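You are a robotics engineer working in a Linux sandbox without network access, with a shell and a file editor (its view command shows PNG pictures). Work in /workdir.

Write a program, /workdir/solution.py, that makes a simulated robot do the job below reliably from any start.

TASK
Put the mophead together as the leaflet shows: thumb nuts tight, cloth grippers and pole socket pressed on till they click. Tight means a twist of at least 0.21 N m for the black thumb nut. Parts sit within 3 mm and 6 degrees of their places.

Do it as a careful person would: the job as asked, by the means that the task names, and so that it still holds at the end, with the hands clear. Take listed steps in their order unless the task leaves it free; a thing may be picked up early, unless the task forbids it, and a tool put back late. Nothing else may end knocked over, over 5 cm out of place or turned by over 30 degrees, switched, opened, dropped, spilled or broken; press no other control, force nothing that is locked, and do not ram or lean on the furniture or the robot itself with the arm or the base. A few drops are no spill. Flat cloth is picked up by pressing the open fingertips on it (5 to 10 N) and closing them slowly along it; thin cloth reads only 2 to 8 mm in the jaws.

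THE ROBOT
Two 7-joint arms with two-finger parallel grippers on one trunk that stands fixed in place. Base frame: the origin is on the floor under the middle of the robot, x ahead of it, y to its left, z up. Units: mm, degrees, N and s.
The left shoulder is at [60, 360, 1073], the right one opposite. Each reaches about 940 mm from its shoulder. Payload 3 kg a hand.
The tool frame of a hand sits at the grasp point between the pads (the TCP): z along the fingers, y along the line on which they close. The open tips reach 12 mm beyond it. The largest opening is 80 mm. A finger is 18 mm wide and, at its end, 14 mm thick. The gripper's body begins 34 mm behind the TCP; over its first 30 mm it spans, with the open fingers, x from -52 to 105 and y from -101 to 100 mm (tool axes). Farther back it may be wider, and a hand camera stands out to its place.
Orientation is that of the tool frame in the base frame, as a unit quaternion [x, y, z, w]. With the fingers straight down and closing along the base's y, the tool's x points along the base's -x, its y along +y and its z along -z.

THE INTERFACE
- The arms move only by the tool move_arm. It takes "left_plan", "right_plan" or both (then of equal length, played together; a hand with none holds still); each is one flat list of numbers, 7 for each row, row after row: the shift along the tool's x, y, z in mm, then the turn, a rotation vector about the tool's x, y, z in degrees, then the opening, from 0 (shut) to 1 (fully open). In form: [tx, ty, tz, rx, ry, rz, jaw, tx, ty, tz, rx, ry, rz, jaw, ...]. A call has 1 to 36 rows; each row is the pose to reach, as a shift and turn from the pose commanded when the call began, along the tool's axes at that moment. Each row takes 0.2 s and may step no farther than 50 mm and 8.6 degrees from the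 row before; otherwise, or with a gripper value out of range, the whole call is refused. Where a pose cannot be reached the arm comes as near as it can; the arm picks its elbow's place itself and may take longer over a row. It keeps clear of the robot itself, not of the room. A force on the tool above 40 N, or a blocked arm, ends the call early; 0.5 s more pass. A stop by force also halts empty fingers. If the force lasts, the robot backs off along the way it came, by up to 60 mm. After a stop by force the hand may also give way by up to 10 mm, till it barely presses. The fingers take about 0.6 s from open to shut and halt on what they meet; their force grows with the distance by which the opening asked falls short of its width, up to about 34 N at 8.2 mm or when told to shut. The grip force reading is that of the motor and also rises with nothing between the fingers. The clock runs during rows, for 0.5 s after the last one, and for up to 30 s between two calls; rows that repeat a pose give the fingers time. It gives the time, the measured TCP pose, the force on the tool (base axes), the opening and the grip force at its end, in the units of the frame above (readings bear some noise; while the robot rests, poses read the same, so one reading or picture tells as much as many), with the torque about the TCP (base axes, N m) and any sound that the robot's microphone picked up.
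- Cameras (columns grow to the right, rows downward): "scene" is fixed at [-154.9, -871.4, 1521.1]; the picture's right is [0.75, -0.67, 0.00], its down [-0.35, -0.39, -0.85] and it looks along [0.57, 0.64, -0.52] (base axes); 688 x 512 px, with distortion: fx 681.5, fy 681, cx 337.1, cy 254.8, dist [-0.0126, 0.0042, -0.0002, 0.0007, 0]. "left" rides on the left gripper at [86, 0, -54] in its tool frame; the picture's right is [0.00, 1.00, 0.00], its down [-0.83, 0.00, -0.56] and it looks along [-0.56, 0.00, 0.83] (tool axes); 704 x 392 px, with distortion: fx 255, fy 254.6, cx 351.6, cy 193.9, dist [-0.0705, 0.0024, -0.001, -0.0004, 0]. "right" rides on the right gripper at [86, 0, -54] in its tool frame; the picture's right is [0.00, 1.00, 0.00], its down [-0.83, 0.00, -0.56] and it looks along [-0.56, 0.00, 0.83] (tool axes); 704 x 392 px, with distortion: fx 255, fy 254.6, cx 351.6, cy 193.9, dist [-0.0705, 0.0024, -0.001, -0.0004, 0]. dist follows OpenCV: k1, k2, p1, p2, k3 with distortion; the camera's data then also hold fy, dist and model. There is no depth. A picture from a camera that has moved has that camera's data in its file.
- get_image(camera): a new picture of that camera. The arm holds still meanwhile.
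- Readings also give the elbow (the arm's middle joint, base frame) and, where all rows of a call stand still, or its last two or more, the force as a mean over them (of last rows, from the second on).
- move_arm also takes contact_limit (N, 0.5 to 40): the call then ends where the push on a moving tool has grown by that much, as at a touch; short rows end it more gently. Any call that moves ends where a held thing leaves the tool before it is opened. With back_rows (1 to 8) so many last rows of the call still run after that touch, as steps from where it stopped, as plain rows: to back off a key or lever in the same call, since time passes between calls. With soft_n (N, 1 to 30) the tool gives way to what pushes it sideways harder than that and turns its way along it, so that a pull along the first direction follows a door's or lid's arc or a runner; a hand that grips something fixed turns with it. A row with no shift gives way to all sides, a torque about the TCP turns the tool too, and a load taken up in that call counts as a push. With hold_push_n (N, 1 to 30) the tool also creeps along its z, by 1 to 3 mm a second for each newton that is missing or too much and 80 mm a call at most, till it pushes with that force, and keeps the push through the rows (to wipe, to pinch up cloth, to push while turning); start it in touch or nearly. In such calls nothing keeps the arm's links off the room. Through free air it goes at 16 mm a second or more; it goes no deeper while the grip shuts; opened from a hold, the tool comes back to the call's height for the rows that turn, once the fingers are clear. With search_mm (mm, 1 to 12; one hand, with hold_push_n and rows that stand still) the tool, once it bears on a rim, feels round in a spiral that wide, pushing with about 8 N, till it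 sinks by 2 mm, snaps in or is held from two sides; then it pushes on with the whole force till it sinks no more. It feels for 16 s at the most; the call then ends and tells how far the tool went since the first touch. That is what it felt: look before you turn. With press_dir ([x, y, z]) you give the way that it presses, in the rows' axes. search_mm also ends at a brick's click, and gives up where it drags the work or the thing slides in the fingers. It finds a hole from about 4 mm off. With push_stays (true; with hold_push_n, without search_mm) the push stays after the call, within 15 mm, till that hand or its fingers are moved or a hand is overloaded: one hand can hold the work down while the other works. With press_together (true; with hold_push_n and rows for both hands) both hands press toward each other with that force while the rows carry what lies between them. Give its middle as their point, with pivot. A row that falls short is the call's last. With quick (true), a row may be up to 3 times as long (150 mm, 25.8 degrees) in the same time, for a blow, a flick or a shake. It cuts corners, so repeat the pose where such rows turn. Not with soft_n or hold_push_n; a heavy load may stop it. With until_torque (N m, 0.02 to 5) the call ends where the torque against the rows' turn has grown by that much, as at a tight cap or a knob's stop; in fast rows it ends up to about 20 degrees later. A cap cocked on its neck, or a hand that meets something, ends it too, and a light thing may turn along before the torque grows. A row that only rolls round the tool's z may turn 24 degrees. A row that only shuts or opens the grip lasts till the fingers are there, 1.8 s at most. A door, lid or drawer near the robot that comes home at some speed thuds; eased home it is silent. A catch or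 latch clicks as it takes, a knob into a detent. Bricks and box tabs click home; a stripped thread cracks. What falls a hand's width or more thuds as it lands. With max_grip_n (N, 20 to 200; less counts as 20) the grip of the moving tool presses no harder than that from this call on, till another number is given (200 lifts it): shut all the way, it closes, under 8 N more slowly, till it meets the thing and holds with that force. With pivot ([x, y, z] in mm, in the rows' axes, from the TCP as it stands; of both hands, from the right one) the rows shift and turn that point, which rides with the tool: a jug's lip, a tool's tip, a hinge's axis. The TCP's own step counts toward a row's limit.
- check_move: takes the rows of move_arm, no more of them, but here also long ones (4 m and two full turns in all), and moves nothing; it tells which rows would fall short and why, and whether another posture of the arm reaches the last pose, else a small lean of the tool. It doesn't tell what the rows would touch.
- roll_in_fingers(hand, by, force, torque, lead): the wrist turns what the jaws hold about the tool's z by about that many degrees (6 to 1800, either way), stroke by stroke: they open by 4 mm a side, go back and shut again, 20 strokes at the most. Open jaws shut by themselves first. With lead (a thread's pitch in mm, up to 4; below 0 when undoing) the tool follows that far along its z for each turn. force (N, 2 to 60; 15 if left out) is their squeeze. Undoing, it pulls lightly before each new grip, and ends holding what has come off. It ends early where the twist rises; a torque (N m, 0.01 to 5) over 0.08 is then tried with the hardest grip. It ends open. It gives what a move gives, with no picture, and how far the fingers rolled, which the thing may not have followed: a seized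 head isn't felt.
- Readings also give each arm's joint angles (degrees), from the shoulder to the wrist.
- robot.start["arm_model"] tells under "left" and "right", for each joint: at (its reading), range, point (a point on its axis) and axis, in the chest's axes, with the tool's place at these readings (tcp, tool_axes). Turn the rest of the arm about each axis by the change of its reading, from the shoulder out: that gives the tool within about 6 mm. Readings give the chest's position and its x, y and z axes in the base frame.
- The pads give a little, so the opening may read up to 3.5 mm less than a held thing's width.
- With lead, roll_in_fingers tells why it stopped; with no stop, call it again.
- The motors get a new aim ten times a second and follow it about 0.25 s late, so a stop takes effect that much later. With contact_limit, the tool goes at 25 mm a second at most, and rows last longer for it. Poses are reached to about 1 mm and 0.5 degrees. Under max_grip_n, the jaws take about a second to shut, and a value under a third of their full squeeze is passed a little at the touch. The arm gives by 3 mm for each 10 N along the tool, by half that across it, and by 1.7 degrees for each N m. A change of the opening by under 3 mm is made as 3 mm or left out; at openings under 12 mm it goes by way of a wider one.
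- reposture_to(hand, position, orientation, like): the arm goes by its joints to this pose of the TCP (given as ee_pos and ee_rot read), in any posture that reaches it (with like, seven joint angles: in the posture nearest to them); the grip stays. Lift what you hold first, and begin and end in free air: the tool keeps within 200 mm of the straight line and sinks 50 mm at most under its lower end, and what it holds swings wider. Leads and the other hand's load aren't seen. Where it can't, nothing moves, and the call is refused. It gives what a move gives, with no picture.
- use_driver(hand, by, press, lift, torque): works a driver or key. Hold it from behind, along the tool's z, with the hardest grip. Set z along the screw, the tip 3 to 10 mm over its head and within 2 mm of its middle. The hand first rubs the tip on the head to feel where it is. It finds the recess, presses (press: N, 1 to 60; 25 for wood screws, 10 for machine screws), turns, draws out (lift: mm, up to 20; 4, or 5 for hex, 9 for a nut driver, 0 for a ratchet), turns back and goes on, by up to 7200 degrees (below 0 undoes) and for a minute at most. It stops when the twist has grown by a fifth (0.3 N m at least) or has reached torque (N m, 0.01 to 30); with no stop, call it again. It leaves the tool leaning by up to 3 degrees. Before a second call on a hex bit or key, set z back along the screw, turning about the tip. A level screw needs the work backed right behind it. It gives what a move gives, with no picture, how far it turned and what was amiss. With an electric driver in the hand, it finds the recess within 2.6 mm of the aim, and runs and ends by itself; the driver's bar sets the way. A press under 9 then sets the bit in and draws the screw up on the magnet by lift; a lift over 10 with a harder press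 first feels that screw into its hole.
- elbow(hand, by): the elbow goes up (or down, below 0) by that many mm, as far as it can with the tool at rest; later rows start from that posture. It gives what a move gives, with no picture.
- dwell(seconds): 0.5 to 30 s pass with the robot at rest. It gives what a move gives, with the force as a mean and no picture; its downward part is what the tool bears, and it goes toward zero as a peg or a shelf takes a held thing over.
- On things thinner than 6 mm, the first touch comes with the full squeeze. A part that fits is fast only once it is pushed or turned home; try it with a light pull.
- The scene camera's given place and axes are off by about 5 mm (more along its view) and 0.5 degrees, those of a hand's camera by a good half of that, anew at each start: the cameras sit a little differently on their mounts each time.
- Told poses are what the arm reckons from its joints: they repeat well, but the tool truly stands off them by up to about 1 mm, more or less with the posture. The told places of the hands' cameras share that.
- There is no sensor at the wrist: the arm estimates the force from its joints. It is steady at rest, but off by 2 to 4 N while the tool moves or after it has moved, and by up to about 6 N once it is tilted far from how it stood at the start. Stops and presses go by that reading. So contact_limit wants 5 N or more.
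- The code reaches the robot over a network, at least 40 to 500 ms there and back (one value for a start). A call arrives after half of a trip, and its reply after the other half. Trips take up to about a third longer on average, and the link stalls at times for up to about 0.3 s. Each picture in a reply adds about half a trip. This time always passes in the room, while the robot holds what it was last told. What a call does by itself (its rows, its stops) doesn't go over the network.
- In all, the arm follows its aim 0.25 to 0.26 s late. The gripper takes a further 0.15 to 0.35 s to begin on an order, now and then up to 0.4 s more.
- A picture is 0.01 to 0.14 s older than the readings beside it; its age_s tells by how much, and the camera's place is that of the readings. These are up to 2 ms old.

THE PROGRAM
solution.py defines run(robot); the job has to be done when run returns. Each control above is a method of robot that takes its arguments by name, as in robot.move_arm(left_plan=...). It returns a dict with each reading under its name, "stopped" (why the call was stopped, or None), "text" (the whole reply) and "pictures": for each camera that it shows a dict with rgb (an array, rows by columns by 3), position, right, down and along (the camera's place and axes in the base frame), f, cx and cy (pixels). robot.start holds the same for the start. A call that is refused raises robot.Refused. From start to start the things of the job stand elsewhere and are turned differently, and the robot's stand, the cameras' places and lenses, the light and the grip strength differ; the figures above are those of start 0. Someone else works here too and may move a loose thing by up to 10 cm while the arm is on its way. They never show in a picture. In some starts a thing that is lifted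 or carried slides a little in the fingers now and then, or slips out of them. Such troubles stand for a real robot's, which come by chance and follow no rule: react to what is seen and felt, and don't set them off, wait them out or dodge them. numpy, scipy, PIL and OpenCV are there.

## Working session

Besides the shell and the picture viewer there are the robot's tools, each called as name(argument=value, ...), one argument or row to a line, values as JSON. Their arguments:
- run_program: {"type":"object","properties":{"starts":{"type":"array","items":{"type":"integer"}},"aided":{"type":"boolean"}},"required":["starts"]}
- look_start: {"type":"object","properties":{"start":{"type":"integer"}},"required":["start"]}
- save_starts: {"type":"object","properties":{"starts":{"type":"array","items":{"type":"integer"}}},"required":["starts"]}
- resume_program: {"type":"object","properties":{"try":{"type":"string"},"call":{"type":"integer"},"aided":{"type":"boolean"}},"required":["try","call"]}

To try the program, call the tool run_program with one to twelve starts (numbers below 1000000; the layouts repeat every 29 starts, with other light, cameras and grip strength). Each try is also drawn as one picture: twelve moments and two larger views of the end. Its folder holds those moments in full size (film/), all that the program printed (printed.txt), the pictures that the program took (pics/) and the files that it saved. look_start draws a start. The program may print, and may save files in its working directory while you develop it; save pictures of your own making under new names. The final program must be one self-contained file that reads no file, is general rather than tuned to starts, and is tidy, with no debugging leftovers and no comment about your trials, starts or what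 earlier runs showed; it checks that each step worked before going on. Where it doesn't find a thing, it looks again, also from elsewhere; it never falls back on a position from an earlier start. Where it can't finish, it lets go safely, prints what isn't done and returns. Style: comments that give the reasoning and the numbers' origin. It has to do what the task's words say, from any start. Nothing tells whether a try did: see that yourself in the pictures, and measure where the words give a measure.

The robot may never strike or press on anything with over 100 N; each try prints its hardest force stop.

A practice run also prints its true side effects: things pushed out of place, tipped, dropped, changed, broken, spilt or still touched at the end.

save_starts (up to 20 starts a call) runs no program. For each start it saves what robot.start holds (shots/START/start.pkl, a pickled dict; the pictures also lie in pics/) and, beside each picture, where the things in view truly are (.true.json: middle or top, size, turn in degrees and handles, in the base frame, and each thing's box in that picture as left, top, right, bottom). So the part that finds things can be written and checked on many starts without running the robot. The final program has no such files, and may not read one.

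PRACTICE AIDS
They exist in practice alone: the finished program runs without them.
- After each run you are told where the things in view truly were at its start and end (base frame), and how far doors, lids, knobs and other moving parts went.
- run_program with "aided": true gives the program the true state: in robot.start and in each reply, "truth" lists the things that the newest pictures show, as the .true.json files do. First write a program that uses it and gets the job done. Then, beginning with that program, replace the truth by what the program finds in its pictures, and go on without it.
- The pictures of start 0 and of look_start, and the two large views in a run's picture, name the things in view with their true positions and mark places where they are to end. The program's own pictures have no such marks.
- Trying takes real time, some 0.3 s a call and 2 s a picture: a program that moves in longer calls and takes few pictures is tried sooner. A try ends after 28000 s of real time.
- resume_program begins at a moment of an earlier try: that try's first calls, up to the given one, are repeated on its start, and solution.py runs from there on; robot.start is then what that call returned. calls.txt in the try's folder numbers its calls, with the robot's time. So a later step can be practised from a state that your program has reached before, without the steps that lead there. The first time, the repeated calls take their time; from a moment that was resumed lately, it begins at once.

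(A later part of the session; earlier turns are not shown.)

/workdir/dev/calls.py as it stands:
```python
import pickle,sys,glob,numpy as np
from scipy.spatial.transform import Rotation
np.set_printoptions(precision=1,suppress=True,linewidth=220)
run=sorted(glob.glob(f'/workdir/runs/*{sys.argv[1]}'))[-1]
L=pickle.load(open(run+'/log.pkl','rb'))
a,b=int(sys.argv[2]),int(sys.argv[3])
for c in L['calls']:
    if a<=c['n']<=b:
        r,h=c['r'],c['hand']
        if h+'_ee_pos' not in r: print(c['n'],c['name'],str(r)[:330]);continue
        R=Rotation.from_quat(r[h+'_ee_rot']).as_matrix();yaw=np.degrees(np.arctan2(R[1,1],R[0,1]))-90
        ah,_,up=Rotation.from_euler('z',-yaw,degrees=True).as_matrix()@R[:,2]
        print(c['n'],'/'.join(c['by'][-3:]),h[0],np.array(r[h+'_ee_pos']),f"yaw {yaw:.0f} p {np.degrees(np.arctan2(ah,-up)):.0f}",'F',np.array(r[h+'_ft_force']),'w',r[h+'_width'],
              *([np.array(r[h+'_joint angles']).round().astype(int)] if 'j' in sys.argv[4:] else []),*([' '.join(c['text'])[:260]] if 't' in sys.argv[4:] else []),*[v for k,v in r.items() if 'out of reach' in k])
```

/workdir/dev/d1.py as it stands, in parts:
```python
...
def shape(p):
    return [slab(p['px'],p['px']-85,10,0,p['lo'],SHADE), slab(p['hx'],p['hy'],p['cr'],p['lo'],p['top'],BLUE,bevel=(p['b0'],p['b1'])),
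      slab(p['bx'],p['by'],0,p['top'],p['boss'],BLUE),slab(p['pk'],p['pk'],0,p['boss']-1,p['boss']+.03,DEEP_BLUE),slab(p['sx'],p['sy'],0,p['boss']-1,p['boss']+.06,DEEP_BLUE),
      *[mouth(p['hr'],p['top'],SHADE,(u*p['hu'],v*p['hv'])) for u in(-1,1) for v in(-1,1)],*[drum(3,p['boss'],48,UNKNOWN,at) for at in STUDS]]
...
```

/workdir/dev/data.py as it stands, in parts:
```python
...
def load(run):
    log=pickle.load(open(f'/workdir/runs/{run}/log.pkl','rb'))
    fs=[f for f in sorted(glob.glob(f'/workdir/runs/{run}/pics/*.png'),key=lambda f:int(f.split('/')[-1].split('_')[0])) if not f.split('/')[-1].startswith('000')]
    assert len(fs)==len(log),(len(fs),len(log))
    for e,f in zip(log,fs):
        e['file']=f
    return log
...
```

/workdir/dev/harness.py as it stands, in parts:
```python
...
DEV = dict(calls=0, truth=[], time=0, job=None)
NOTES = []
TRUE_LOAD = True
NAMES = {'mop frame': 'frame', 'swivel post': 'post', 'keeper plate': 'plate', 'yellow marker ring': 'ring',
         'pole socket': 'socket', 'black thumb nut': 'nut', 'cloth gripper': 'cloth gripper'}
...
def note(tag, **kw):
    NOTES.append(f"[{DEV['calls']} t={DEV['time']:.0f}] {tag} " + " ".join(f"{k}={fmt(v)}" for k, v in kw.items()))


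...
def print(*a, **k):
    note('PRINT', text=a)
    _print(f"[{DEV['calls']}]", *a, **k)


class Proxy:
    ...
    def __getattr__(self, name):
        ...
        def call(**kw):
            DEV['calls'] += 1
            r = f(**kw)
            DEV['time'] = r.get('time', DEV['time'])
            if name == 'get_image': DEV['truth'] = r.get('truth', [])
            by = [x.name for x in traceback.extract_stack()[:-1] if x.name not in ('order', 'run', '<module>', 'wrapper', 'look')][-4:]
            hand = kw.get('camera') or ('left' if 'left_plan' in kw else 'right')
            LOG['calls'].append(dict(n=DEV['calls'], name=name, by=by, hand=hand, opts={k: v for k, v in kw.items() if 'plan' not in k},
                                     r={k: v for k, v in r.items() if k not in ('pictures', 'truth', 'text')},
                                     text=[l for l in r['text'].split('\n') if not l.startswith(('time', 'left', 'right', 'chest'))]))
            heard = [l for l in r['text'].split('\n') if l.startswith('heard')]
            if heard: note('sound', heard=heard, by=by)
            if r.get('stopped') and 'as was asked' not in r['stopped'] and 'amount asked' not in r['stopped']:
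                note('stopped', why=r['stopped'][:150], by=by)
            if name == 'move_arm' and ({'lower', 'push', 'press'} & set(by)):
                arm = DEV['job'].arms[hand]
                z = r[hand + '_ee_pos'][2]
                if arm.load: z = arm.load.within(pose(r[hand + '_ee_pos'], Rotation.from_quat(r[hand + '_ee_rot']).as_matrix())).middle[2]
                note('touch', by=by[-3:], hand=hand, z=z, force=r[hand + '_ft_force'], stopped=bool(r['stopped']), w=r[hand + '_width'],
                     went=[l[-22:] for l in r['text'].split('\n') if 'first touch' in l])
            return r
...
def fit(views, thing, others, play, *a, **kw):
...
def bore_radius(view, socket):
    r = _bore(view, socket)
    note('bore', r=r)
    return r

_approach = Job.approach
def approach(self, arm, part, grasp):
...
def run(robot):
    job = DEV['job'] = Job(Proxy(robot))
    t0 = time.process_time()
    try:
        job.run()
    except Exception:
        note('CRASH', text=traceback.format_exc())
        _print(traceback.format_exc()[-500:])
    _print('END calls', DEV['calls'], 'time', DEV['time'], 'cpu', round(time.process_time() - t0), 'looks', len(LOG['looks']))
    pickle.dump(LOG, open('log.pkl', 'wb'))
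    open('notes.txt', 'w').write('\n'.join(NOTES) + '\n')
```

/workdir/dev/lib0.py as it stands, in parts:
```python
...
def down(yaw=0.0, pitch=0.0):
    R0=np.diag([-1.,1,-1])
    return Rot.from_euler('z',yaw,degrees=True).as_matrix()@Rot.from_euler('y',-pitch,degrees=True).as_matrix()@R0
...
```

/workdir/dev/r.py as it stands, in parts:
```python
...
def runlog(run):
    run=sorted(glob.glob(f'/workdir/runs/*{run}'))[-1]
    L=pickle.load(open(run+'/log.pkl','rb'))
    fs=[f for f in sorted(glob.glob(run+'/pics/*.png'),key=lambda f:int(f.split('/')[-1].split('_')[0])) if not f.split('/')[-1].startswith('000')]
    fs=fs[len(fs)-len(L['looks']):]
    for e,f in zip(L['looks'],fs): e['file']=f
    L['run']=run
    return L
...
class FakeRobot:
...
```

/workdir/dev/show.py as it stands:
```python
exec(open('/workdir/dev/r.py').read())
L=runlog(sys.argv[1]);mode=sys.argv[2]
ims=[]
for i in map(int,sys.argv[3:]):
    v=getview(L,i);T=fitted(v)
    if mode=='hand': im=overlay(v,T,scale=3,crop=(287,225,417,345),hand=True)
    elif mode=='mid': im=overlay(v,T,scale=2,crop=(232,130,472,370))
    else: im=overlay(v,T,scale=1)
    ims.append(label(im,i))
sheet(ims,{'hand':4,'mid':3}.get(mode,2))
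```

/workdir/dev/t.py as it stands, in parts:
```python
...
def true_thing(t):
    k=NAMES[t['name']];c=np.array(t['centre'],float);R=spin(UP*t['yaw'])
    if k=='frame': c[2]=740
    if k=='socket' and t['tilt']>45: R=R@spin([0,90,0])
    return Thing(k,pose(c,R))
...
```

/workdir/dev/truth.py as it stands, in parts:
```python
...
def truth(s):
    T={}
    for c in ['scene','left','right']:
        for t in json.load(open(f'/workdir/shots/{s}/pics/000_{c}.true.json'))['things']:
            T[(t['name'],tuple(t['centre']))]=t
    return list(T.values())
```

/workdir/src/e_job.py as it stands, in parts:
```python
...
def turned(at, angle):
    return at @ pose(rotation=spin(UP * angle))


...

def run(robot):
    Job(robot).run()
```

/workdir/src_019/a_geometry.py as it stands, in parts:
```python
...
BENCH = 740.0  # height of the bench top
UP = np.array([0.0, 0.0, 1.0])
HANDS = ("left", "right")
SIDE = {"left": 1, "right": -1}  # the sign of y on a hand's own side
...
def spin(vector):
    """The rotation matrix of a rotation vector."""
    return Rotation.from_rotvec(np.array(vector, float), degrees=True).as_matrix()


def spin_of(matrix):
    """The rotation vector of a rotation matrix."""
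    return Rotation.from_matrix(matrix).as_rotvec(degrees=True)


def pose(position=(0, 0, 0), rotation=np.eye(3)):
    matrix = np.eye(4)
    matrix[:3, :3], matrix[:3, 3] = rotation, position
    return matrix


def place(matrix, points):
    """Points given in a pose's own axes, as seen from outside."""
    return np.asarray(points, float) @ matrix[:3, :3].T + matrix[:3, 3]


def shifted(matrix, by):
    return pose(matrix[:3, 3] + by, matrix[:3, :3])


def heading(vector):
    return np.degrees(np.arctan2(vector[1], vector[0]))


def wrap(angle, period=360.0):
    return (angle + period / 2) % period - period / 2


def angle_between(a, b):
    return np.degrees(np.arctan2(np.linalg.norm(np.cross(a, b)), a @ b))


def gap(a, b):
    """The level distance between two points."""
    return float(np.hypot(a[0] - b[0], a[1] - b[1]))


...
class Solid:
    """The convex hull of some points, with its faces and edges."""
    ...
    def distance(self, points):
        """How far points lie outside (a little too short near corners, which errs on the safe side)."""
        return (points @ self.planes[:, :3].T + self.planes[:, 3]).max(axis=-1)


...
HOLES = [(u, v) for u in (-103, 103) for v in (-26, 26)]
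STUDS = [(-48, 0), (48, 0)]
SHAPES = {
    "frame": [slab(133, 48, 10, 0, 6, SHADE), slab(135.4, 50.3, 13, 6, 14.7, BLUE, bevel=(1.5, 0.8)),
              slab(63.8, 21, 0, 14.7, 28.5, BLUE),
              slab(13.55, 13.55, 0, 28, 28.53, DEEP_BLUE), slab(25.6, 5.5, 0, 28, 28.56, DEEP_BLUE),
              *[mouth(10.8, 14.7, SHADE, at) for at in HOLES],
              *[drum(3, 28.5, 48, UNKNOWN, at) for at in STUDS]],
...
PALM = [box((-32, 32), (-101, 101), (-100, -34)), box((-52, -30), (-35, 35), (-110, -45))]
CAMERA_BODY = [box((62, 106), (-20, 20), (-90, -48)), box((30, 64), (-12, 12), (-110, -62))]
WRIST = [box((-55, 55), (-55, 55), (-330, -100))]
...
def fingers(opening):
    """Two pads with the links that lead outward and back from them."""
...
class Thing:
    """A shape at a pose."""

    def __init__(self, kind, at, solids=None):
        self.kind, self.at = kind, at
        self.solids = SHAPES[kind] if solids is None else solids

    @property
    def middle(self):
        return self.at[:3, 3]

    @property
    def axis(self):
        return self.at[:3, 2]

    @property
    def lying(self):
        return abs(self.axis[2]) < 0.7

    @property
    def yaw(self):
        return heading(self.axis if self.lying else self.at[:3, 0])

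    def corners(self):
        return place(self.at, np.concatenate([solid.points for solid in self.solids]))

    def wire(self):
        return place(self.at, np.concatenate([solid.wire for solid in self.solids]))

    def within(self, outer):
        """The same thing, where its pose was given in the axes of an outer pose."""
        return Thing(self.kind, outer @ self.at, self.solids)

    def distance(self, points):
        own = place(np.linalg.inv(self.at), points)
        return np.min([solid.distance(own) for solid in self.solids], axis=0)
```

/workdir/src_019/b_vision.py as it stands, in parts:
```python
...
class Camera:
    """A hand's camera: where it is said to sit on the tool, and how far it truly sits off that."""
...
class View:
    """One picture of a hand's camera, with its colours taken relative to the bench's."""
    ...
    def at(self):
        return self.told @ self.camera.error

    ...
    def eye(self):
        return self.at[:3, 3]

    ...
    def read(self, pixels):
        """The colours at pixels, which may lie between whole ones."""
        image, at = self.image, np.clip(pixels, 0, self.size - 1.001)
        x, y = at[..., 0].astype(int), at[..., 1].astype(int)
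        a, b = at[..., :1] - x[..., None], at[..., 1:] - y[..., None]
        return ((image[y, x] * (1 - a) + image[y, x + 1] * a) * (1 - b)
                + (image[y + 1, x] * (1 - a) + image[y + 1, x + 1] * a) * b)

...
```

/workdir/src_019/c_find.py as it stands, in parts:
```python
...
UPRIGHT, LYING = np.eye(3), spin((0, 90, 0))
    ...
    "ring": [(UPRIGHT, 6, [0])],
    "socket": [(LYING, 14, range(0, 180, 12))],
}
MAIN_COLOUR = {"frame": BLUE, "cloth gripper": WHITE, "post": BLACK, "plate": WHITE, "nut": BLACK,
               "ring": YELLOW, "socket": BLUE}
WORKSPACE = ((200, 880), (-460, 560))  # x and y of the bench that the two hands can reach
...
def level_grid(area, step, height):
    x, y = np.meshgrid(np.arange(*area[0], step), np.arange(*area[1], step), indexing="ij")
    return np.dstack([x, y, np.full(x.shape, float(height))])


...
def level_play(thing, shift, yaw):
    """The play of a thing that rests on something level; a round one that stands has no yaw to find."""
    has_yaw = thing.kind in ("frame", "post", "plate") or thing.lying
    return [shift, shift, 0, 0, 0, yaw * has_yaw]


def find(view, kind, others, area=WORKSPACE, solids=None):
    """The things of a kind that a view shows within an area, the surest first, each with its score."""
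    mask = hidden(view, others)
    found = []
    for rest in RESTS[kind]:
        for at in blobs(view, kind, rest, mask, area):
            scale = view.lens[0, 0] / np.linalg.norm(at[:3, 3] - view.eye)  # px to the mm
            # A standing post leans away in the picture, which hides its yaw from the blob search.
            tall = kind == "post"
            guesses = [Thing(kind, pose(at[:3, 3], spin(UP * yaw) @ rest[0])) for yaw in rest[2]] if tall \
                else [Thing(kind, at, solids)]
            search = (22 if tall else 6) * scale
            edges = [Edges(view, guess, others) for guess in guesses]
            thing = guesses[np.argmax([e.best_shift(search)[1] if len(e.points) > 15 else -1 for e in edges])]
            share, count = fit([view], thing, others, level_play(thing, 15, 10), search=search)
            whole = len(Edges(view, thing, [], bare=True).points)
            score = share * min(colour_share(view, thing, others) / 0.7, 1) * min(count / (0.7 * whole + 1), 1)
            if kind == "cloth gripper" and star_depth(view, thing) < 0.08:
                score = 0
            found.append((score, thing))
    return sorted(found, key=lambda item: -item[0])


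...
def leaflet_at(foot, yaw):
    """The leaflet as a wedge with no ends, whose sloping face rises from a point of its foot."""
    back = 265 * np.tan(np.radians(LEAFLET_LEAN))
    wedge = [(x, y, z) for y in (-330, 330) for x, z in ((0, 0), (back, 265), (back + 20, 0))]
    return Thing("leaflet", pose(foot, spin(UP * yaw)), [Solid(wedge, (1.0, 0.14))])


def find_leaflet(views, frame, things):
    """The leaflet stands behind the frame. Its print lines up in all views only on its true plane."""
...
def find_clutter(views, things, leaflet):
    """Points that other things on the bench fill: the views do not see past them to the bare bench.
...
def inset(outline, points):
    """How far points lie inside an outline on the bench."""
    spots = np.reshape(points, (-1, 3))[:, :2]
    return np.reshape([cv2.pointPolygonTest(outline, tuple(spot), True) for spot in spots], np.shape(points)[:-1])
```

```bash
cd /workdir && for s in 1 2 3 4 5 6; do echo "== $s"; grep -E "touch|sound" runs/020_start$s/notes.txt | grep -v touch_down | sed -E "s/by=\['[a-z_]+', //; s/'move'\]//; s/hand=//; s/, '_run_code'//; s/heard=//; s/went=\[\]//" | cut -c1-130 | head -19; done
```

```text
== 1
[59 t=108] touch 'lower',  right z=762.10 force=[1.6, -1.3, 1.3] stopped=True w=28.60 
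[60 t=125] touch 'put', 'press'] right z=757.20 force=[5.7, 1.9, 7.5] stopped=False w=28.60 went=['ch: [-1.1, -2.1, -4.7]']
[61 t=128] touch 'push',  right z=756.10 force=[0.9, 0.4, 1.3] stopped=True w=28.60 
[72 t=145] sound ['heard: snap'] 'press_home', 'push', 
[72 t=145] touch 'push',  right z=776.20 force=[-0.6, -2.1, 2.4] stopped=True w=0.00 
[92 t=169] touch 'lower',  right z=756.90 force=[-0.8, 0.7, 1.3] stopped=True w=28.60 
[93 t=172] sound ['heard: snap'] 'put', 'push', 
[93 t=172] touch 'push',  right z=755.80 force=[1.0, 0.4, 1.7] stopped=True w=28.60 
[152 t=278] touch 'lower',  left z=757.50 force=[-3.4, 1.1, 3.1] stopped=True w=28.60 
[153 t=281] sound ['heard: snap'] 'put', 'push', 
[153 t=281] touch 'push',  left z=756.00 force=[-3.2, 2.2, 1.7] stopped=True w=28.60 
[175 t=306] touch 'lower',  left z=761.90 force=[-0.7, 1.1, 1.1] stopped=True w=28.60 
[176 t=323] touch 'put', 'press'] left z=756.80 force=[1.6, 0.9, 6.8] stopped=False w=28.60 went=['ch: [-2.0, -1.4, -4.8]']
[177 t=326] sound ['heard: snap'] 'put', 'push', 
[177 t=326] touch 'push',  left z=755.90 force=[-2.6, 1.9, 2.1] stopped=True w=28.60 
[205 t=356] touch 'lower',  left z=795.70 force=[-2.1, 0.3, -2.0] stopped=True w=17.60 
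[206 t=359] touch 'put', 'press'] left z=783.00 force=[-1.5, 1.1, 1.0] stopped=True w=17.60 went=['ch: [-0.5, 0.3, -12.7]']
[235 t=390] touch 'lower',  left z=773.30 force=[-2.0, -0.1, 0.5] stopped=True w=41.20 
[264 t=419] touch 'lower',  left z=788.70 force=[-2.5, 1.1, 0.2] stopped=True w=26.60 
== 2
[48 t=104] touch 'lower',  right z=762.00 force=[0.0, -0.5, -0.3] stopped=True w=28.50 
[49 t=118] sound ['heard: snap'] 'mount', 'put', 'press']
[49 t=118] touch 'put', 'press'] right z=756.30 force=[0.3, -0.2, -1.6] stopped=True w=28.50 went=['ouch: [1.3, 0.8, -5.9]']
[77 t=155] touch 'lower',  left z=757.60 force=[0.0, 0.3, 1.1] stopped=True w=28.50 
[78 t=159] sound ['heard: snap'] 'put', 'push', 
[78 t=159] touch 'push',  left z=755.60 force=[0.6, 0.0, 1.9] stopped=True w=28.50 
[102 t=190] touch 'lower',  left z=761.70 force=[0.3, 0.5, -1.4] stopped=True w=28.50 
[103 t=207] touch 'put', 'press'] left z=757.00 force=[3.1, 2.9, 4.0] stopped=False w=28.50 went=['ch: [-0.8, -1.9, -4.9]']
[104 t=211] touch 'push',  left z=755.80 force=[-0.4, 0.7, -0.4] stopped=True w=28.50 
[105 t=212] sound ['heard: snap'] 'put', 'let_go', 'grip']
[143 t=293] touch 'lower',  left z=762.00 force=[1.4, 0.5, -1.2] stopped=True w=28.50 
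[144 t=311] touch 'put', 'press'] left z=757.00 force=[-1.0, -5.8, 7.7] stopped=False w=28.50 went=['uch: [-1.8, 0.6, -4.8]']
[145 t=314] sound ['heard: snap'] 'put', 'push', 
[145 t=314] touch 'push',  left z=755.89 force=[1.2, 1.7, 3.2] stopped=True w=28.50 
[171 t=345] touch 'lower',  left z=782.90 force=[0.6, 1.5, 0.2] stopped=True w=18.00 
[198 t=377] touch 'lower',  left z=772.90 force=[0.1, 0.9, -2.3] stopped=True w=41.00 
[224 t=408] touch 'lower',  left z=788.80 force=[0.7, 0.6, 0.8] stopped=True w=27.00 
[235 t=422] touch 'tighten', 'press'] left z=768.40 force=[-6.3, 0.6, 16.6] stopped=False w=0.00 
[484 t=897] touch 'lower',  left z=789.00 force=[1.7, 0.3, -0.4] stopped=True w=26.50 
== 3
[51 t=99] touch 'lower',  right z=761.90 force=[0.1, 0.0, 0.5] stopped=True w=28.50 
[52 t=102] sound ['heard: snap'] 'mount', 'put', 'press']
[52 t=102] touch 'put', 'press'] right z=756.20 force=[-0.2, 0.0, 1.7] stopped=True w=28.50 went=['ch: [-0.7, -0.5, -5.8]']
[86 t=136] touch 'lower',  right z=761.50 force=[-0.1, 0.3, 0.6] stopped=True w=28.80 
[87 t=153] touch 'put', 'press'] right z=756.90 force=[-3.7, 2.6, 8.4] stopped=False w=28.80 went=['touch: [2.9, 2.0, 0.0]']
[88 t=157] touch 'push',  right z=755.40 force=[0.2, 0.2, 1.2] stopped=True w=28.80 
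[99 t=172] sound ['heard: snap'] 'press_home', 'push', 
[99 t=172] touch 'push',  right z=776.30 force=[-1.6, -0.5, 2.1] stopped=True w=0.00 
[133 t=208] touch 'lower',  left z=761.40 force=[-1.4, -0.6, -0.2] stopped=True w=28.80 
[134 t=226] touch 'put', 'press'] left z=757.00 force=[-5.5, 2.5, 7.4] stopped=False w=28.80 went=['touch: [2.9, 1.6, 0.0]']
[135 t=229] sound ['heard: snap'] 'put', 'push', 
[135 t=229] touch 'push',  left z=755.40 force=[-2.4, 2.7, 3.7] stopped=True w=28.80 
[157 t=252] touch 'lower',  left z=762.10 force=[-1.6, -0.5, 1.5] stopped=True w=28.80 
[158 t=269] touch 'put', 'press'] left z=757.20 force=[-1.0, -4.7, 7.8] stopped=False w=28.80 went=['uch: [-1.7, 0.9, -4.8]']
[159 t=272] sound ['heard: snap'] 'put', 'push', 
[159 t=272] touch 'push',  left z=755.60 force=[-1.2, 0.9, 0.5] stopped=True w=28.80 
== 4
[62 t=123] touch 'lower',  right z=757.70 force=[0.7, -1.1, 0.6] stopped=True w=28.30 
[63 t=126] sound ['heard: snap'] 'put', 'push', 
[63 t=126] touch 'push',  right z=756.10 force=[1.9, -1.1, 0.1] stopped=True w=28.60 
[88 t=160] touch 'lower',  left z=757.50 force=[-0.6, 0.4, -0.2] stopped=True w=28.30 
[89 t=164] sound ['heard: snap'] 'put', 'push', 
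[89 t=164] touch 'push',  left z=756.20 force=[-7.7, 8.2, 24.5] stopped=False w=28.60 
[114 t=197] touch 'lower',  left z=762.50 force=[-0.4, 1.6, -0.1] stopped=True w=28.60 
[115 t=200] touch 'put', 'press'] left z=757.20 force=[-1.4, 0.9, 3.1] stopped=True w=28.60 went=['uch: [-0.8, 0.5, -5.0]']
[116 t=204] sound ['heard: snap'] 'put', 'push', 
[116 t=204] touch 'push',  left z=756.00 force=[-0.1, 2.5, 2.2] stopped=True w=28.60 
[145 t=238] touch 'lower',  left z=757.50 force=[-0.1, 1.0, 3.6] stopped=True w=28.10 
[146 t=240] sound ['heard: snap'] 'put', 'push', 
[146 t=240] touch 'push',  left z=756.30 force=[0.1, 0.1, 2.4] stopped=True w=28.30 
[177 t=278] touch 'lower',  left z=795.60 force=[0.3, 1.3, -0.9] stopped=True w=17.70 
[178 t=297] touch 'put', 'press'] left z=782.70 force=[-7.8, 0.8, 9.6] stopped=False w=17.70 went=['ouch: [2.4, 2.9, -0.6]']
[201 t=327] touch 'lower',  left z=773.00 force=[-0.1, 1.0, 1.5] stopped=True w=41.10 
[225 t=360] touch 'lower',  right z=789.10 force=[1.0, 0.3, 1.0] stopped=True w=26.50 
[238 t=382] touch 'tighten', 'press'] left z=768.20 force=[-3.0, 2.3, 14.8] stopped=False w=0.00 
[463 t=811] touch 'lower',  left z=792.30 force=[-1.1, 0.7, 0.6] stopped=True w=26.80 
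== 5
[55 t=110] touch 'lower',  right z=762.30 force=[-1.3, -2.5, -1.5] stopped=True w=28.50 
[56 t=127] touch 'put', 'press'] right z=757.00 force=[-1.3, -3.2, 8.2] stopped=False w=28.50 went=['ch: [-1.1, -0.6, -5.1]']
[57 t=130] sound ['heard: snap'] 'put', 'push', 
[57 t=130] touch 'push',  right z=755.80 force=[-2.3, -3.3, 1.7] stopped=True w=28.50 
[86 t=164] touch 'lower',  right z=761.70 force=[-1.7, -1.0, 0.0] stopped=True w=28.10 
[87 t=181] touch 'put', 'press'] right z=756.40 force=[4.0, -6.5, 8.0] stopped=False w=28.50 went=['ch: [-1.6, -0.5, -5.1]']
[88 t=185] sound ['heard: snap'] 'put', 'push', 
[88 t=185] touch 'push',  right z=754.81 force=[-1.1, -1.4, 0.4] stopped=True w=28.10 
[138 t=282] touch 'lower',  left z=757.30 force=[0.7, 0.4, -0.2] stopped=True w=28.50 
[139 t=285] sound ['heard: snap'] 'put', 'push', 
[139 t=285] touch 'push',  left z=755.30 force=[1.3, 0.9, -0.2] stopped=True w=28.50 
[170 t=320] touch 'lower',  left z=761.70 force=[1.7, 0.7, -1.1] stopped=True w=28.50 
[171 t=337] touch 'put', 'press'] left z=757.30 force=[-3.6, 4.0, 7.8] stopped=False w=28.50 went=['ouch: [3.1, 0.6, -0.1]']
[172 t=340] touch 'push',  left z=757.00 force=[0.0, -0.6, 3.0] stopped=True w=28.50 
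[183 t=356] sound ['heard: snap'] 'press_home', 'push', 
[183 t=356] touch 'push',  left z=776.70 force=[0.1, 0.9, 0.8] stopped=True w=0.00 
[205 t=382] touch 'lower',  left z=782.80 force=[1.0, 1.5, -1.3] stopped=True w=17.90 
[241 t=427] touch 'lower',  right z=772.90 force=[-0.1, -0.1, -0.3] stopped=True w=41.00 
[266 t=458] touch 'lower',  right z=788.90 force=[-0.8, -1.8, -0.6] stopped=True w=27.00 
== 6
[73 t=160] touch 'lower',  right z=757.60 force=[0.5, -0.7, 2.8] stopped=True w=28.20 
[74 t=163] sound ['heard: snap'] 'put', 'push', 
[74 t=163] touch 'push',  right z=756.10 force=[-0.3, -0.3, 2.4] stopped=True w=28.50 
[100 t=190] touch 'lower',  right z=757.60 force=[0.8, -0.7, 0.2] stopped=True w=28.50 
[101 t=193] sound ['heard: snap'] 'put', 'push', 
[101 t=193] touch 'push',  right z=756.20 force=[0.7, -1.1, 1.2] stopped=True w=28.50 
[136 t=233] touch 'lower',  left z=757.20 force=[-0.7, 0.4, 6.0] stopped=False w=28.20 
[137 t=237] sound ['heard: snap'] 'put', 'push', 
[137 t=237] touch 'push',  left z=755.70 force=[0.7, 1.6, 4.8] stopped=True w=28.20 
[158 t=258] touch 'lower',  left z=757.50 force=[0.3, 0.3, 0.4] stopped=True w=28.80 
[159 t=262] sound ['heard: snap'] 'put', 'push', 
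[159 t=262] touch 'push',  left z=756.30 force=[-0.6, 0.9, 1.7] stopped=True w=28.80 
[184 t=289] touch 'lower',  left z=782.80 force=[0.3, 1.6, 3.7] stopped=False w=17.90 
[205 t=317] touch 'lower',  right z=773.00 force=[-1.0, -1.6, 3.4] stopped=False w=41.00 
[237 t=352] touch 'lower',  right z=788.90 force=[1.5, 0.6, 0.5] stopped=True w=27.20 
[249 t=371] touch 'tighten', 'press'] left z=768.10 force=[-5.6, 2.7, 15.1] stopped=False w=0.00 
[476 t=762] touch 'lower',  left z=788.90 force=[1.4, 0.6, 0.7] stopped=True w=27.20 
[486 t=779] touch 'tighten', 'press'] right z=768.30 force=[-7.5, -3.0, 15.2] stopped=False w=0.00 
[539 t=862] touch 'lower',  right z=783.10 force=[0.0, -0.3, 1.1] stopped=True w=29.10 
```

```bash
cd /workdir && cat > dev/slides.py <<'EOF'
exec(open('/workdir/dev/r.py').read())
np.set_printoptions(precision=1)
for run in sorted(glob.glob(f'/workdir/runs/{sys.argv[1]}')):
    L=pickle.load(open(run+'/log.pkl','rb'));first=None;out=[]
    for i,e in enumerate(L['looks']):
        if not e['load']: first=None;continue
        k,g=e['load'];p=place(e['tool'],g[:3,3])
        T=[t for t in e['truth'] if NAMES.get(t['name'])==k]
        if not T: continue
        t=min(T,key=lambda t:np.linalg.norm(t['centre']-p))
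        q=place(np.linalg.inv(e['tool']),t['centre'])
        if first is None: first=q;continue
        if np.abs(q-first).max()>1.8 or (t['tilt']>2 and k!='socket'): out.append(f"{i}:{k[:5]} {q-first} t{t['tilt']} w{e['width']}")
    print(run[-10:],' | '.join(out))
EOF
python dev/slides.py '0[12][890]_start*' | cut -c1-420; python dev/calls.py 020_start3 171 174 t; python - <<'EOF'
exec(open('/workdir/dev/r.py').read())
import collections
for s in (1,2,4,5,6):
    L=pickle.load(open(f'/workdir/runs/020_start{s}/log.pkl','rb'))
    R=[c for c in L['calls'] if c['by'][-1]=='rest']
    tw=[round(a['r'][a['hand']+'_moment'][2]-b['r'][b['hand']+'_moment'][2],2) for a,b in zip(R[::2],R[1::2])]
    print(s,R[0]['r'][R[0]['hand']+'_grip_force'],tw)
L=runlog('020_start3');print([t for t in L['looks'][-1]['truth'] if 'post' in t['name']])
EOF
```

```text
171 fetch/take/grip l [683.7 176.7 787.9] yaw -36 p 0 F [-0.6 -0.5  1.1] w 17.9 stops so far: 1, the hardest at 40 N
172 get_image {'stopped': None, 'taken': ''}
173 take/go/move l [683.5 177.4 850.4] yaw -36 p -0 F [-0.4 -0.8  0.4] w 0.0 stops so far: 1, the hardest at 40 N stopped in row 3 (left hand): the held thing left the tool; the commanded pose is now the measured one
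174 withdraw/go/move l [683.2 177.6 900.5] yaw -36 p 0 F [-0.1 -0.2 -0.1] w 0.0 stops so far: 1, the hardest at 40 N
1 31.2 [0.0, -0.05, -0.1, 0.03, 0.0, -0.01, -0.01, -0.02, 0.02, 0.01, -0.04, -0.02, -0.09, -0.01, 0.01, 0.0, -0.04, -0.07, -0.01, 0.12, 0.02, -0.06]
2 37.2 [-0.08, 0.03, -0.02, -0.01, 0.09, -0.03, 0.06, 0.08, 0.02, -0.06, 0.09, 0.17, -0.06, 0.04, -0.07, -0.04, 0.13, 0.03, -0.02, -0.16, -0.28, -0.27, -0.02, 0.01, -0.01, -0.05, 0.08, 0.04, 0.01, 0.02, 0.07, -0.01, 0.1, 0.0, -0.09, 0.05, 0.01, 0.03, 0.03, 0.36, -0.1, -0.05, -0.06, 0.02]
4 43.2 [0.04, -0.09, -0.03, -0.02, 0.13, -0.1, 0.06, -0.15, 0.12, 0.08, 0.12, -0.01, 0.02, 0.02, -0.13, -0.01, -0.14, 0.15, 0.51, 0.32, 0.36, 0.34]
5 35.7 [-0.01, 0.0, -0.11, -0.1, 0.01, 0.05, -0.01, -0.01, 0.01, -0.1, -0.09, 0.06, 0.01, -0.03, 0.09, 0.1, 0.03, 0.31, 0.0, 0.03, -0.02, 0.1, -0.13, -0.01, 0.07, -0.12, 0.12, 0.1, 0.06, 0.03, 0.03, 0.01, 0.29, 0.26, -0.03, 0.25, -0.02, 0.01, -0.01, 0.47, 0.2, -0.02, -0.04, 0.1]
6 33.0 [-0.08, -0.02, 0.02, 0.04, 0.01, 0.07, 0.08, 0.07, 0.01, 0.03, 0.01, 0.05, 0.01, 0.0, 0.02, -0.01, 0.09, 0.19, 0.0, -0.21, 0.13, 0.11]
[{'name': 'swivel post', 'centre': [614.0, 166.0, 752.0], 'size': [49.0, 26.0, 56.0], 'yaw': 106.0, 'tilt': 96, 'foot_top_z': [736.0, 767.0]}]Traceback (most recent call last):
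  File "/workdir/dev/slides.py", line 4, in <module>
    L=pickle.load(open(run+'/log.pkl','rb'));first=None;out=[]
                  ~~~~^^^^^^^^^^^^^^^^^^^^^
FileNotFoundError: [Errno 2] No such file or directory: '/workdir/runs/010_start0/log.pkl'
```

```bash
cd /workdir && for p in '018_*' '019_*' '020_*'; do python dev/slides.py "$p" | cut -c1-330; done; python - <<'EOF'
exec(open('/workdir/dev/r.py').read())
for s in (1,2,4,5,6):
    L=pickle.load(open(f'/workdir/runs/020_start{s}/log.pkl','rb'));C=L['calls']
    I=[i for i,c in enumerate(C) if c['by'][-1]=='rest'][::2]
    m=lambda c:c['r'][c['hand']+'_moment'][2]
    print(s,[round(m(C[i-1])-m(C[i+2]),1) for i in I[:22]],[round(m(C[i]),1) for i in I[14:22]])
EOF
python dev/show.py 020_start3 full 46 49
```

```text
018_start0 
019_start1 
019_start2 
019_start3 
019_start4 
019_start5 
019_start6 
020_start1 
020_start2 
020_start3 
020_start4 
020_start5 
020_start6 
1 [0.0, -0.1, -0.1, 0.0, 0.0, 0.0, -0.0, -0.0, 0.0, 0.0, -0.0, -0.0, -0.1, -0.0, 0.0, 0.0, -0.0, 0.2, -0.0, 0.2, -0.1, -0.1] [0.0, -0.1, -0.0, -0.1, -0.0, 0.1, -0.1, 0.1]
2 [-0.1, 0.0, -0.0, -0.0, 0.1, -0.0, 0.1, 0.1, 0.0, -0.0, 0.1, 0.2, -0.1, 0.1, -0.1, -0.0, 0.1, 0.3, 0.1, 0.1, -0.2, 0.0] [0.0, -0.0, 0.1, 0.1, -0.0, -0.2, -0.2, -0.3]
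4 [0.0, -0.1, -0.0, 0.0, 0.1, -0.1, 0.1, -0.1, 0.1, 0.1, 0.1, -0.0, 0.0, 0.0, -0.1, 0.0, -0.1, 0.4, 0.6, 0.4, 0.7, 0.5] [-0.1, -0.2, -0.2, 0.1, 0.4, 0.2, 0.3, 0.4]
5 [-0.0, 0.0, -0.1, -0.1, 0.0, 0.0, -0.0, 0.0, 0.0, -0.1, -0.1, 0.1, 0.0, -0.0, 0.1, 0.1, 0.0, 0.4, 0.1, -0.0, 0.0, 0.2] [-0.2, -0.0, -0.1, 0.3, -0.1, -0.1, -0.0, 0.0]
6 [-0.1, -0.0, 0.0, 0.0, 0.0, 0.1, 0.1, 0.1, 0.0, 0.0, 0.0, 0.0, 0.0, -0.0, 0.0, -0.0, 0.1, 0.3, 0.1, 0.2, -0.0, -0.1] [-0.1, 0.0, 0.1, 0.2, -0.0, -0.3, 0.1, 0.1]
```

View /workdir/pics/a.png

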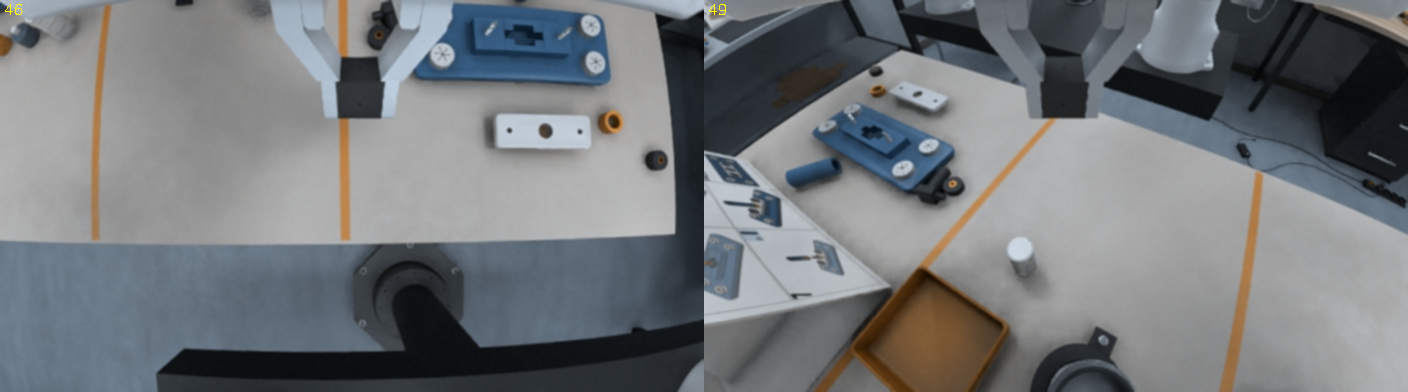

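```bash
cd /workdir && cp -r src src_020 && python - <<'EOF'
p='src/a_geometry.py';s=open(p).read()
s=s.replace('import collections\n','import collections\nimport contextlib\n')
a=s.index('    @property\n    def lying');b=s.index('    def corners')
s=s[:a]+'''    @property
    def tilt(self):
        return angle_between(self.axis, UP)

    @property
    def upright(self):
        return self.tilt < 6

    @property
    def leans(self):
        return 6 <= self.tilt <= 174

    @property
    def yaw(self):
        """The way that its axis leans, or else its long way."""
        return heading(self.axis if self.leans and self.kind != "plate" else self.at[:3, 0])

    @property
    def bottom(self):
        return self.corners()[:, 2].min()

    @property
    def top(self):
        return self.corners()[:, 2].max()

'''+s[b:]
s=s.replace('''def heading(vector):''','''def turned(matrix, yaw):
    """A pose turned about its own z."""
    return matrix @ pose(rotation=spin(UP * yaw))


def heading(vector):''')
open(p,'w').write(s)

p='src/c_find.py';s=open(p).read()
s=s.replace('or thing.lying','or thing.leans')
open(p,'w').write(s)
EOF
cat > src/d_motion.py <<'EOF'


# ---------------------------------------------------------------------------
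# Moving. A stance is a hand's place as five numbers: x, y, z, yaw and pitch. At pitch 0 the fingers
# point down and the camera looks along the yaw; a pitch over 0 swings the fingers forward and the camera
# down. The yaw counts on past 180 degrees, so that a move never winds the wrist into its stop.
# ---------------------------------------------------------------------------

class Trouble(Exception):
    """Something did not go as planned; a new look and a new try may mend it."""


def tool_at(stance):
    return pose(stance[:3], spin(UP * stance[3]) @ spin((0, -stance[4], 0)) @ np.diag([-1, 1, -1]))


def stance_of(tool, near_yaw):
    yaw = near_yaw + wrap(heading(tool[:3, 1]) - 90 - near_yaw)
    ahead, _, up = spin(UP * -yaw) @ tool[:3, 2]
    return np.array([*tool[:3, 3], yaw, np.degrees(np.arctan2(ahead, -up))])


def stance_for(at, grip, near_yaw):
    """The stance that gives a part the pose at, when grip is its pose in the tool's axes."""
    stance = stance_of(at @ np.linalg.inv(grip), near_yaw)
    stance[:3] += at[:3, 3] - place(tool_at(stance), grip[:3, 3])
    return stance


def raised(stance, by):
    return stance + (0, 0, by, 0, 0)


class Arm:
    """One arm, with its camera and what it holds."""

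    def __init__(self, robot, name):
        self.robot, self.name, self.side = robot, name, SIDE[name]
        self.shoulder = np.array([60.0, 360 * self.side, 1073])
        self.park = np.array([400, 520 * self.side, 1040, 0, 0], float)
        self.reading = robot.start
        self.camera = Camera(robot.start["pictures"][name], self.tool)
        self.opening = 80.0
        self.load = None  # the part in the jaws, with its pose in the tool's axes
        self.lost_at = None  # where a part last slipped out of them
        self.clicks = 0  # how many have been heard in its moves
        self.aim = self.tool  # the pose last commanded, from which the rows of the next call count
        self.stance = stance_of(self.aim, self.easy_yaw(self.aim[:3, 3]))

    @property
    def tool(self):
        return pose(self.reading[self.name + "_ee_pos"],
                    Rotation.from_quat(self.reading[self.name + "_ee_rot"]).as_matrix())

    @property
    def width(self):
        return self.reading[self.name + "_width"]

    def easy_yaw(self, position):
        """The yaw at which the last joint stands in the middle of its range."""
        return heading(position[:3] - self.shoulder) - 45 * self.side

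    def stance_at(self, position, yaw, pitch=0):
        """The stance with that yaw, wound the way that is easiest on the wrist."""
        easy = self.easy_yaw(position)
        return np.array([*position, easy + wrap(yaw - easy), pitch])

    def strain(self, stance):
        """0 for an easy stance, 1 near the end of a joint's range. The lengths are those of the arm's model."""
        along = tool_at(stance)[:3, 2]
        out = stance[:3] - 207 * along - self.shoulder
        aside = out - (out @ along) * along
        span = np.linalg.norm(out - 88 * aside / np.linalg.norm(aside))  # from the shoulder to the sixth joint
        outward = 90 - angle_between(along, out * (1, 1, 0))
        return max((span - 470) / 236, (300 - span) / 90,  # the elbow allows 201 to 719 mm
                   outward / 55,  # the sixth joint ends soon after, as the fingers point away from the shoulder
                   abs(stance[3] - self.easy_yaw(stance)) / 150)  # the last one turns 164 degrees either way

    def rows(self, stances):
        steps = [np.linalg.inv(self.aim) @ tool_at(stance) for stance in stances]
        return {self.name + "_plan": [float(number) for step in steps
                                      for number in (*step[:3, 3], *spin_of(step[:3, :3]), self.opening / 80)]}

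    def still_rows(self, count):
        return {self.name + "_plan": [0, 0, 0, 0, 0, 0, float(self.opening / 80)] * count}

    def reaches(self, stances):
        """Asks the robot whether the hand can go through these stances, from where it is."""
        path = [self.stance]
        for stance in stances:
            path += list(np.linspace(path[-1], stance, int(np.abs(stance - path[-1])[3:].max() / 60) + 2)[1:])
        try:
            return "fall short" not in self.robot.check_move(**self.rows(path[1:]))["text"]
        except self.robot.Refused:
            return False

    def take_stock(self):
        """After a stop or a push, the pose commanded is about the one measured."""
        self.aim = self.tool
        self.stance = stance_of(self.aim, self.stance[3])

    def order(self, rows, stance=None, **options):
        """Runs rows that end at a stance, or else stand still. Tells whether the hand was stopped."""
        try:
            self.reading = self.robot.move_arm(**rows, **options)
        except self.robot.Refused as refusal:
            raise Trouble(f"the {self.name} arm refused a move: {refusal}") from refusal
        if stance is not None:
            self.stance, self.aim = stance, tool_at(stance)
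        stopped = self.reading["stopped"] or ""
        if stopped or "hold_push_n" in options:
            self.take_stock()
        self.clicks += sum(line.startswith("heard") and ("snap" in line or "click" in line)
                           for line in self.reading["text"].splitlines())
        if self.load and (self.width < 4 or "left the tool" in stopped):
            kind, self.load, self.lost_at = self.load.kind, None, self.tool[:3, 3]
            raise Trouble(f"the {kind} slipped out of the {self.name} hand")
        return bool(stopped)

    def move(self, to, step=45, turn=7, **options):
        """Moves in a straight line, by rows of step mm and turn degrees. Tells whether the hand was stopped."""
        askew = np.linalg.norm(spin_of(tool_at(self.stance)[:3, :3].T @ self.aim[:3, :3]))
        count = max(np.linalg.norm((to - self.stance)[:3]) / step,
                    np.linalg.norm((to - self.stance)[3:]) / max(turn - askew, 1), 1)
        path = np.linspace(self.stance, to, int(np.ceil(count)) + 1)[1:]
        return any(self.order(self.rows([*part, part[-1]]), part[-1], **options)
                   for part in np.array_split(path, (len(path) - 1) // 24 + 1))  # a call turns under 180 degrees

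    def miss(self, stance):
        return stance - stance_of(self.tool, stance[3])

    def go(self, to, **options):
        """A move through free air, which has to arrive."""
        for _ in range(3):
            if self.move(to, **options):
                raise Trouble(f"the {self.name} hand was stopped on its way: {self.reading['stopped']}")
            if np.abs(self.miss(to)).max() < 3:  # poses are reached to about 1 mm
                return
            self.take_stock()
        raise Trouble(f"the {self.name} hand does not reach {to[:3].round()}")

    def settle(self, to):
        """Takes out the last millimetre that friction in the joints leaves."""
        for _ in range(3):
            if np.abs(self.miss(to)).max() > 0.3:
                self.move(self.stance + self.miss(to), step=10)

    def lower(self, by):
        """Goes straight down and stops at a touch (the force reading is off by up to 4 N in a move)."""
        return self.move(raised(self.stance, -by), step=3, contact_limit=7)

    def push(self, by, force):
        """Pushes straight down, so slowly that a part that snaps in is not run hard into its stop."""
        return self.move(raised(self.stance, -by), step=1, contact_limit=force)

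    def bear_down(self, force, rows=3, **options):
        """Keeps a force straight down, whichever way the hand points."""
        self.order(self.still_rows(rows), hold_push_n=force, press_dir=[float(v) for v in -self.aim[2, :3]], **options)

    def grip(self, opening):
        self.opening = min(opening, 80)
        self.order(self.still_rows(1))

    def let_go(self):
        self.load = None
        self.grip(self.width + 11)  # the pads give by up to 3.5 mm

    def look(self):
        picture = self.robot.get_image(camera=self.name)["pictures"][self.name]
        return View(picture, self.camera, self.width, self.load)
EOF
cat > src/e_plan.py <<'EOF'


# ---------------------------------------------------------------------------
# The bench as the robot knows it, and the stances that it allows
# ---------------------------------------------------------------------------

# For each kind, in mm and degrees: the width that the jaws close on, and how far up its axis they take it;
# how far over its seat it first meets the frame, and how far over it it comes to rest before it is pressed
# or screwed home; the lean from which it still drops upright, about half of that at which it would topple.
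Handling = collections.namedtuple("Handling", "width hold entry rest lean")
HANDLING = {"cloth gripper": Handling(29, 7, 7, 1.5, 20), "post": Handling(18, 15, 14, 0, 18),
            "plate": Handling(42, 4.5, 42, 0, 40), "nut": Handling(28, 3, 11, 6, 35),
            "ring": Handling(30, 3, 34, 0, 35), "socket": Handling(28, 22, 21, 11, 12)}

# The leaflet's steps in their order; each seat is a part at its place in the frame's axes.
SEATS = [*[Thing("cloth gripper", pose((*hole, 16))) for hole in HOLES],
         Thing("post", pose((0, 0, 43))), Thing("plate", pose((0, 0, 33))),
         *[Thing("nut", pose((*stud, 43))) for stud in STUDS],
         Thing("ring", pose((0, 0, 43))), Thing("socket", pose((0, 0, 85)))]

HOVER = 72  # over a grasp: the camera sees the part in front of the fingers and its neighbours around it
BODY = PALM + CAMERA_BODY + WRIST

# A way to take a part. next is the stance at its seat or, for a part that has to be stood up first, the pitch
# at which to let go of it; None where the part is only to be laid elsewhere.
Grasp = collections.namedtuple("Grasp", "merit arm part stance width next")


def best_first(choices):
    return sorted(choices, key=lambda choice: -choice[0])


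def tip_depth(pitch):
    """How far the lowest corner of the fingers lies under the TCP."""
    return 12.3 * np.cos(np.radians(pitch)) + 9.5 * abs(np.sin(np.radians(pitch)))


def settled(part):
    """Where a part comes to lie that is let go on the bench: it tips over its lowest point into its nearest rest."""
    corners = part.corners()
    foot, side = corners[corners[:, 2].argmin()], np.cross(UP, part.axis)
    tilt = min(TILTS[part.kind], key=lambda tilt: abs(tilt - part.tilt))
    turn = spin(side / (np.linalg.norm(side) + 1e-9) * (tilt - part.tilt))
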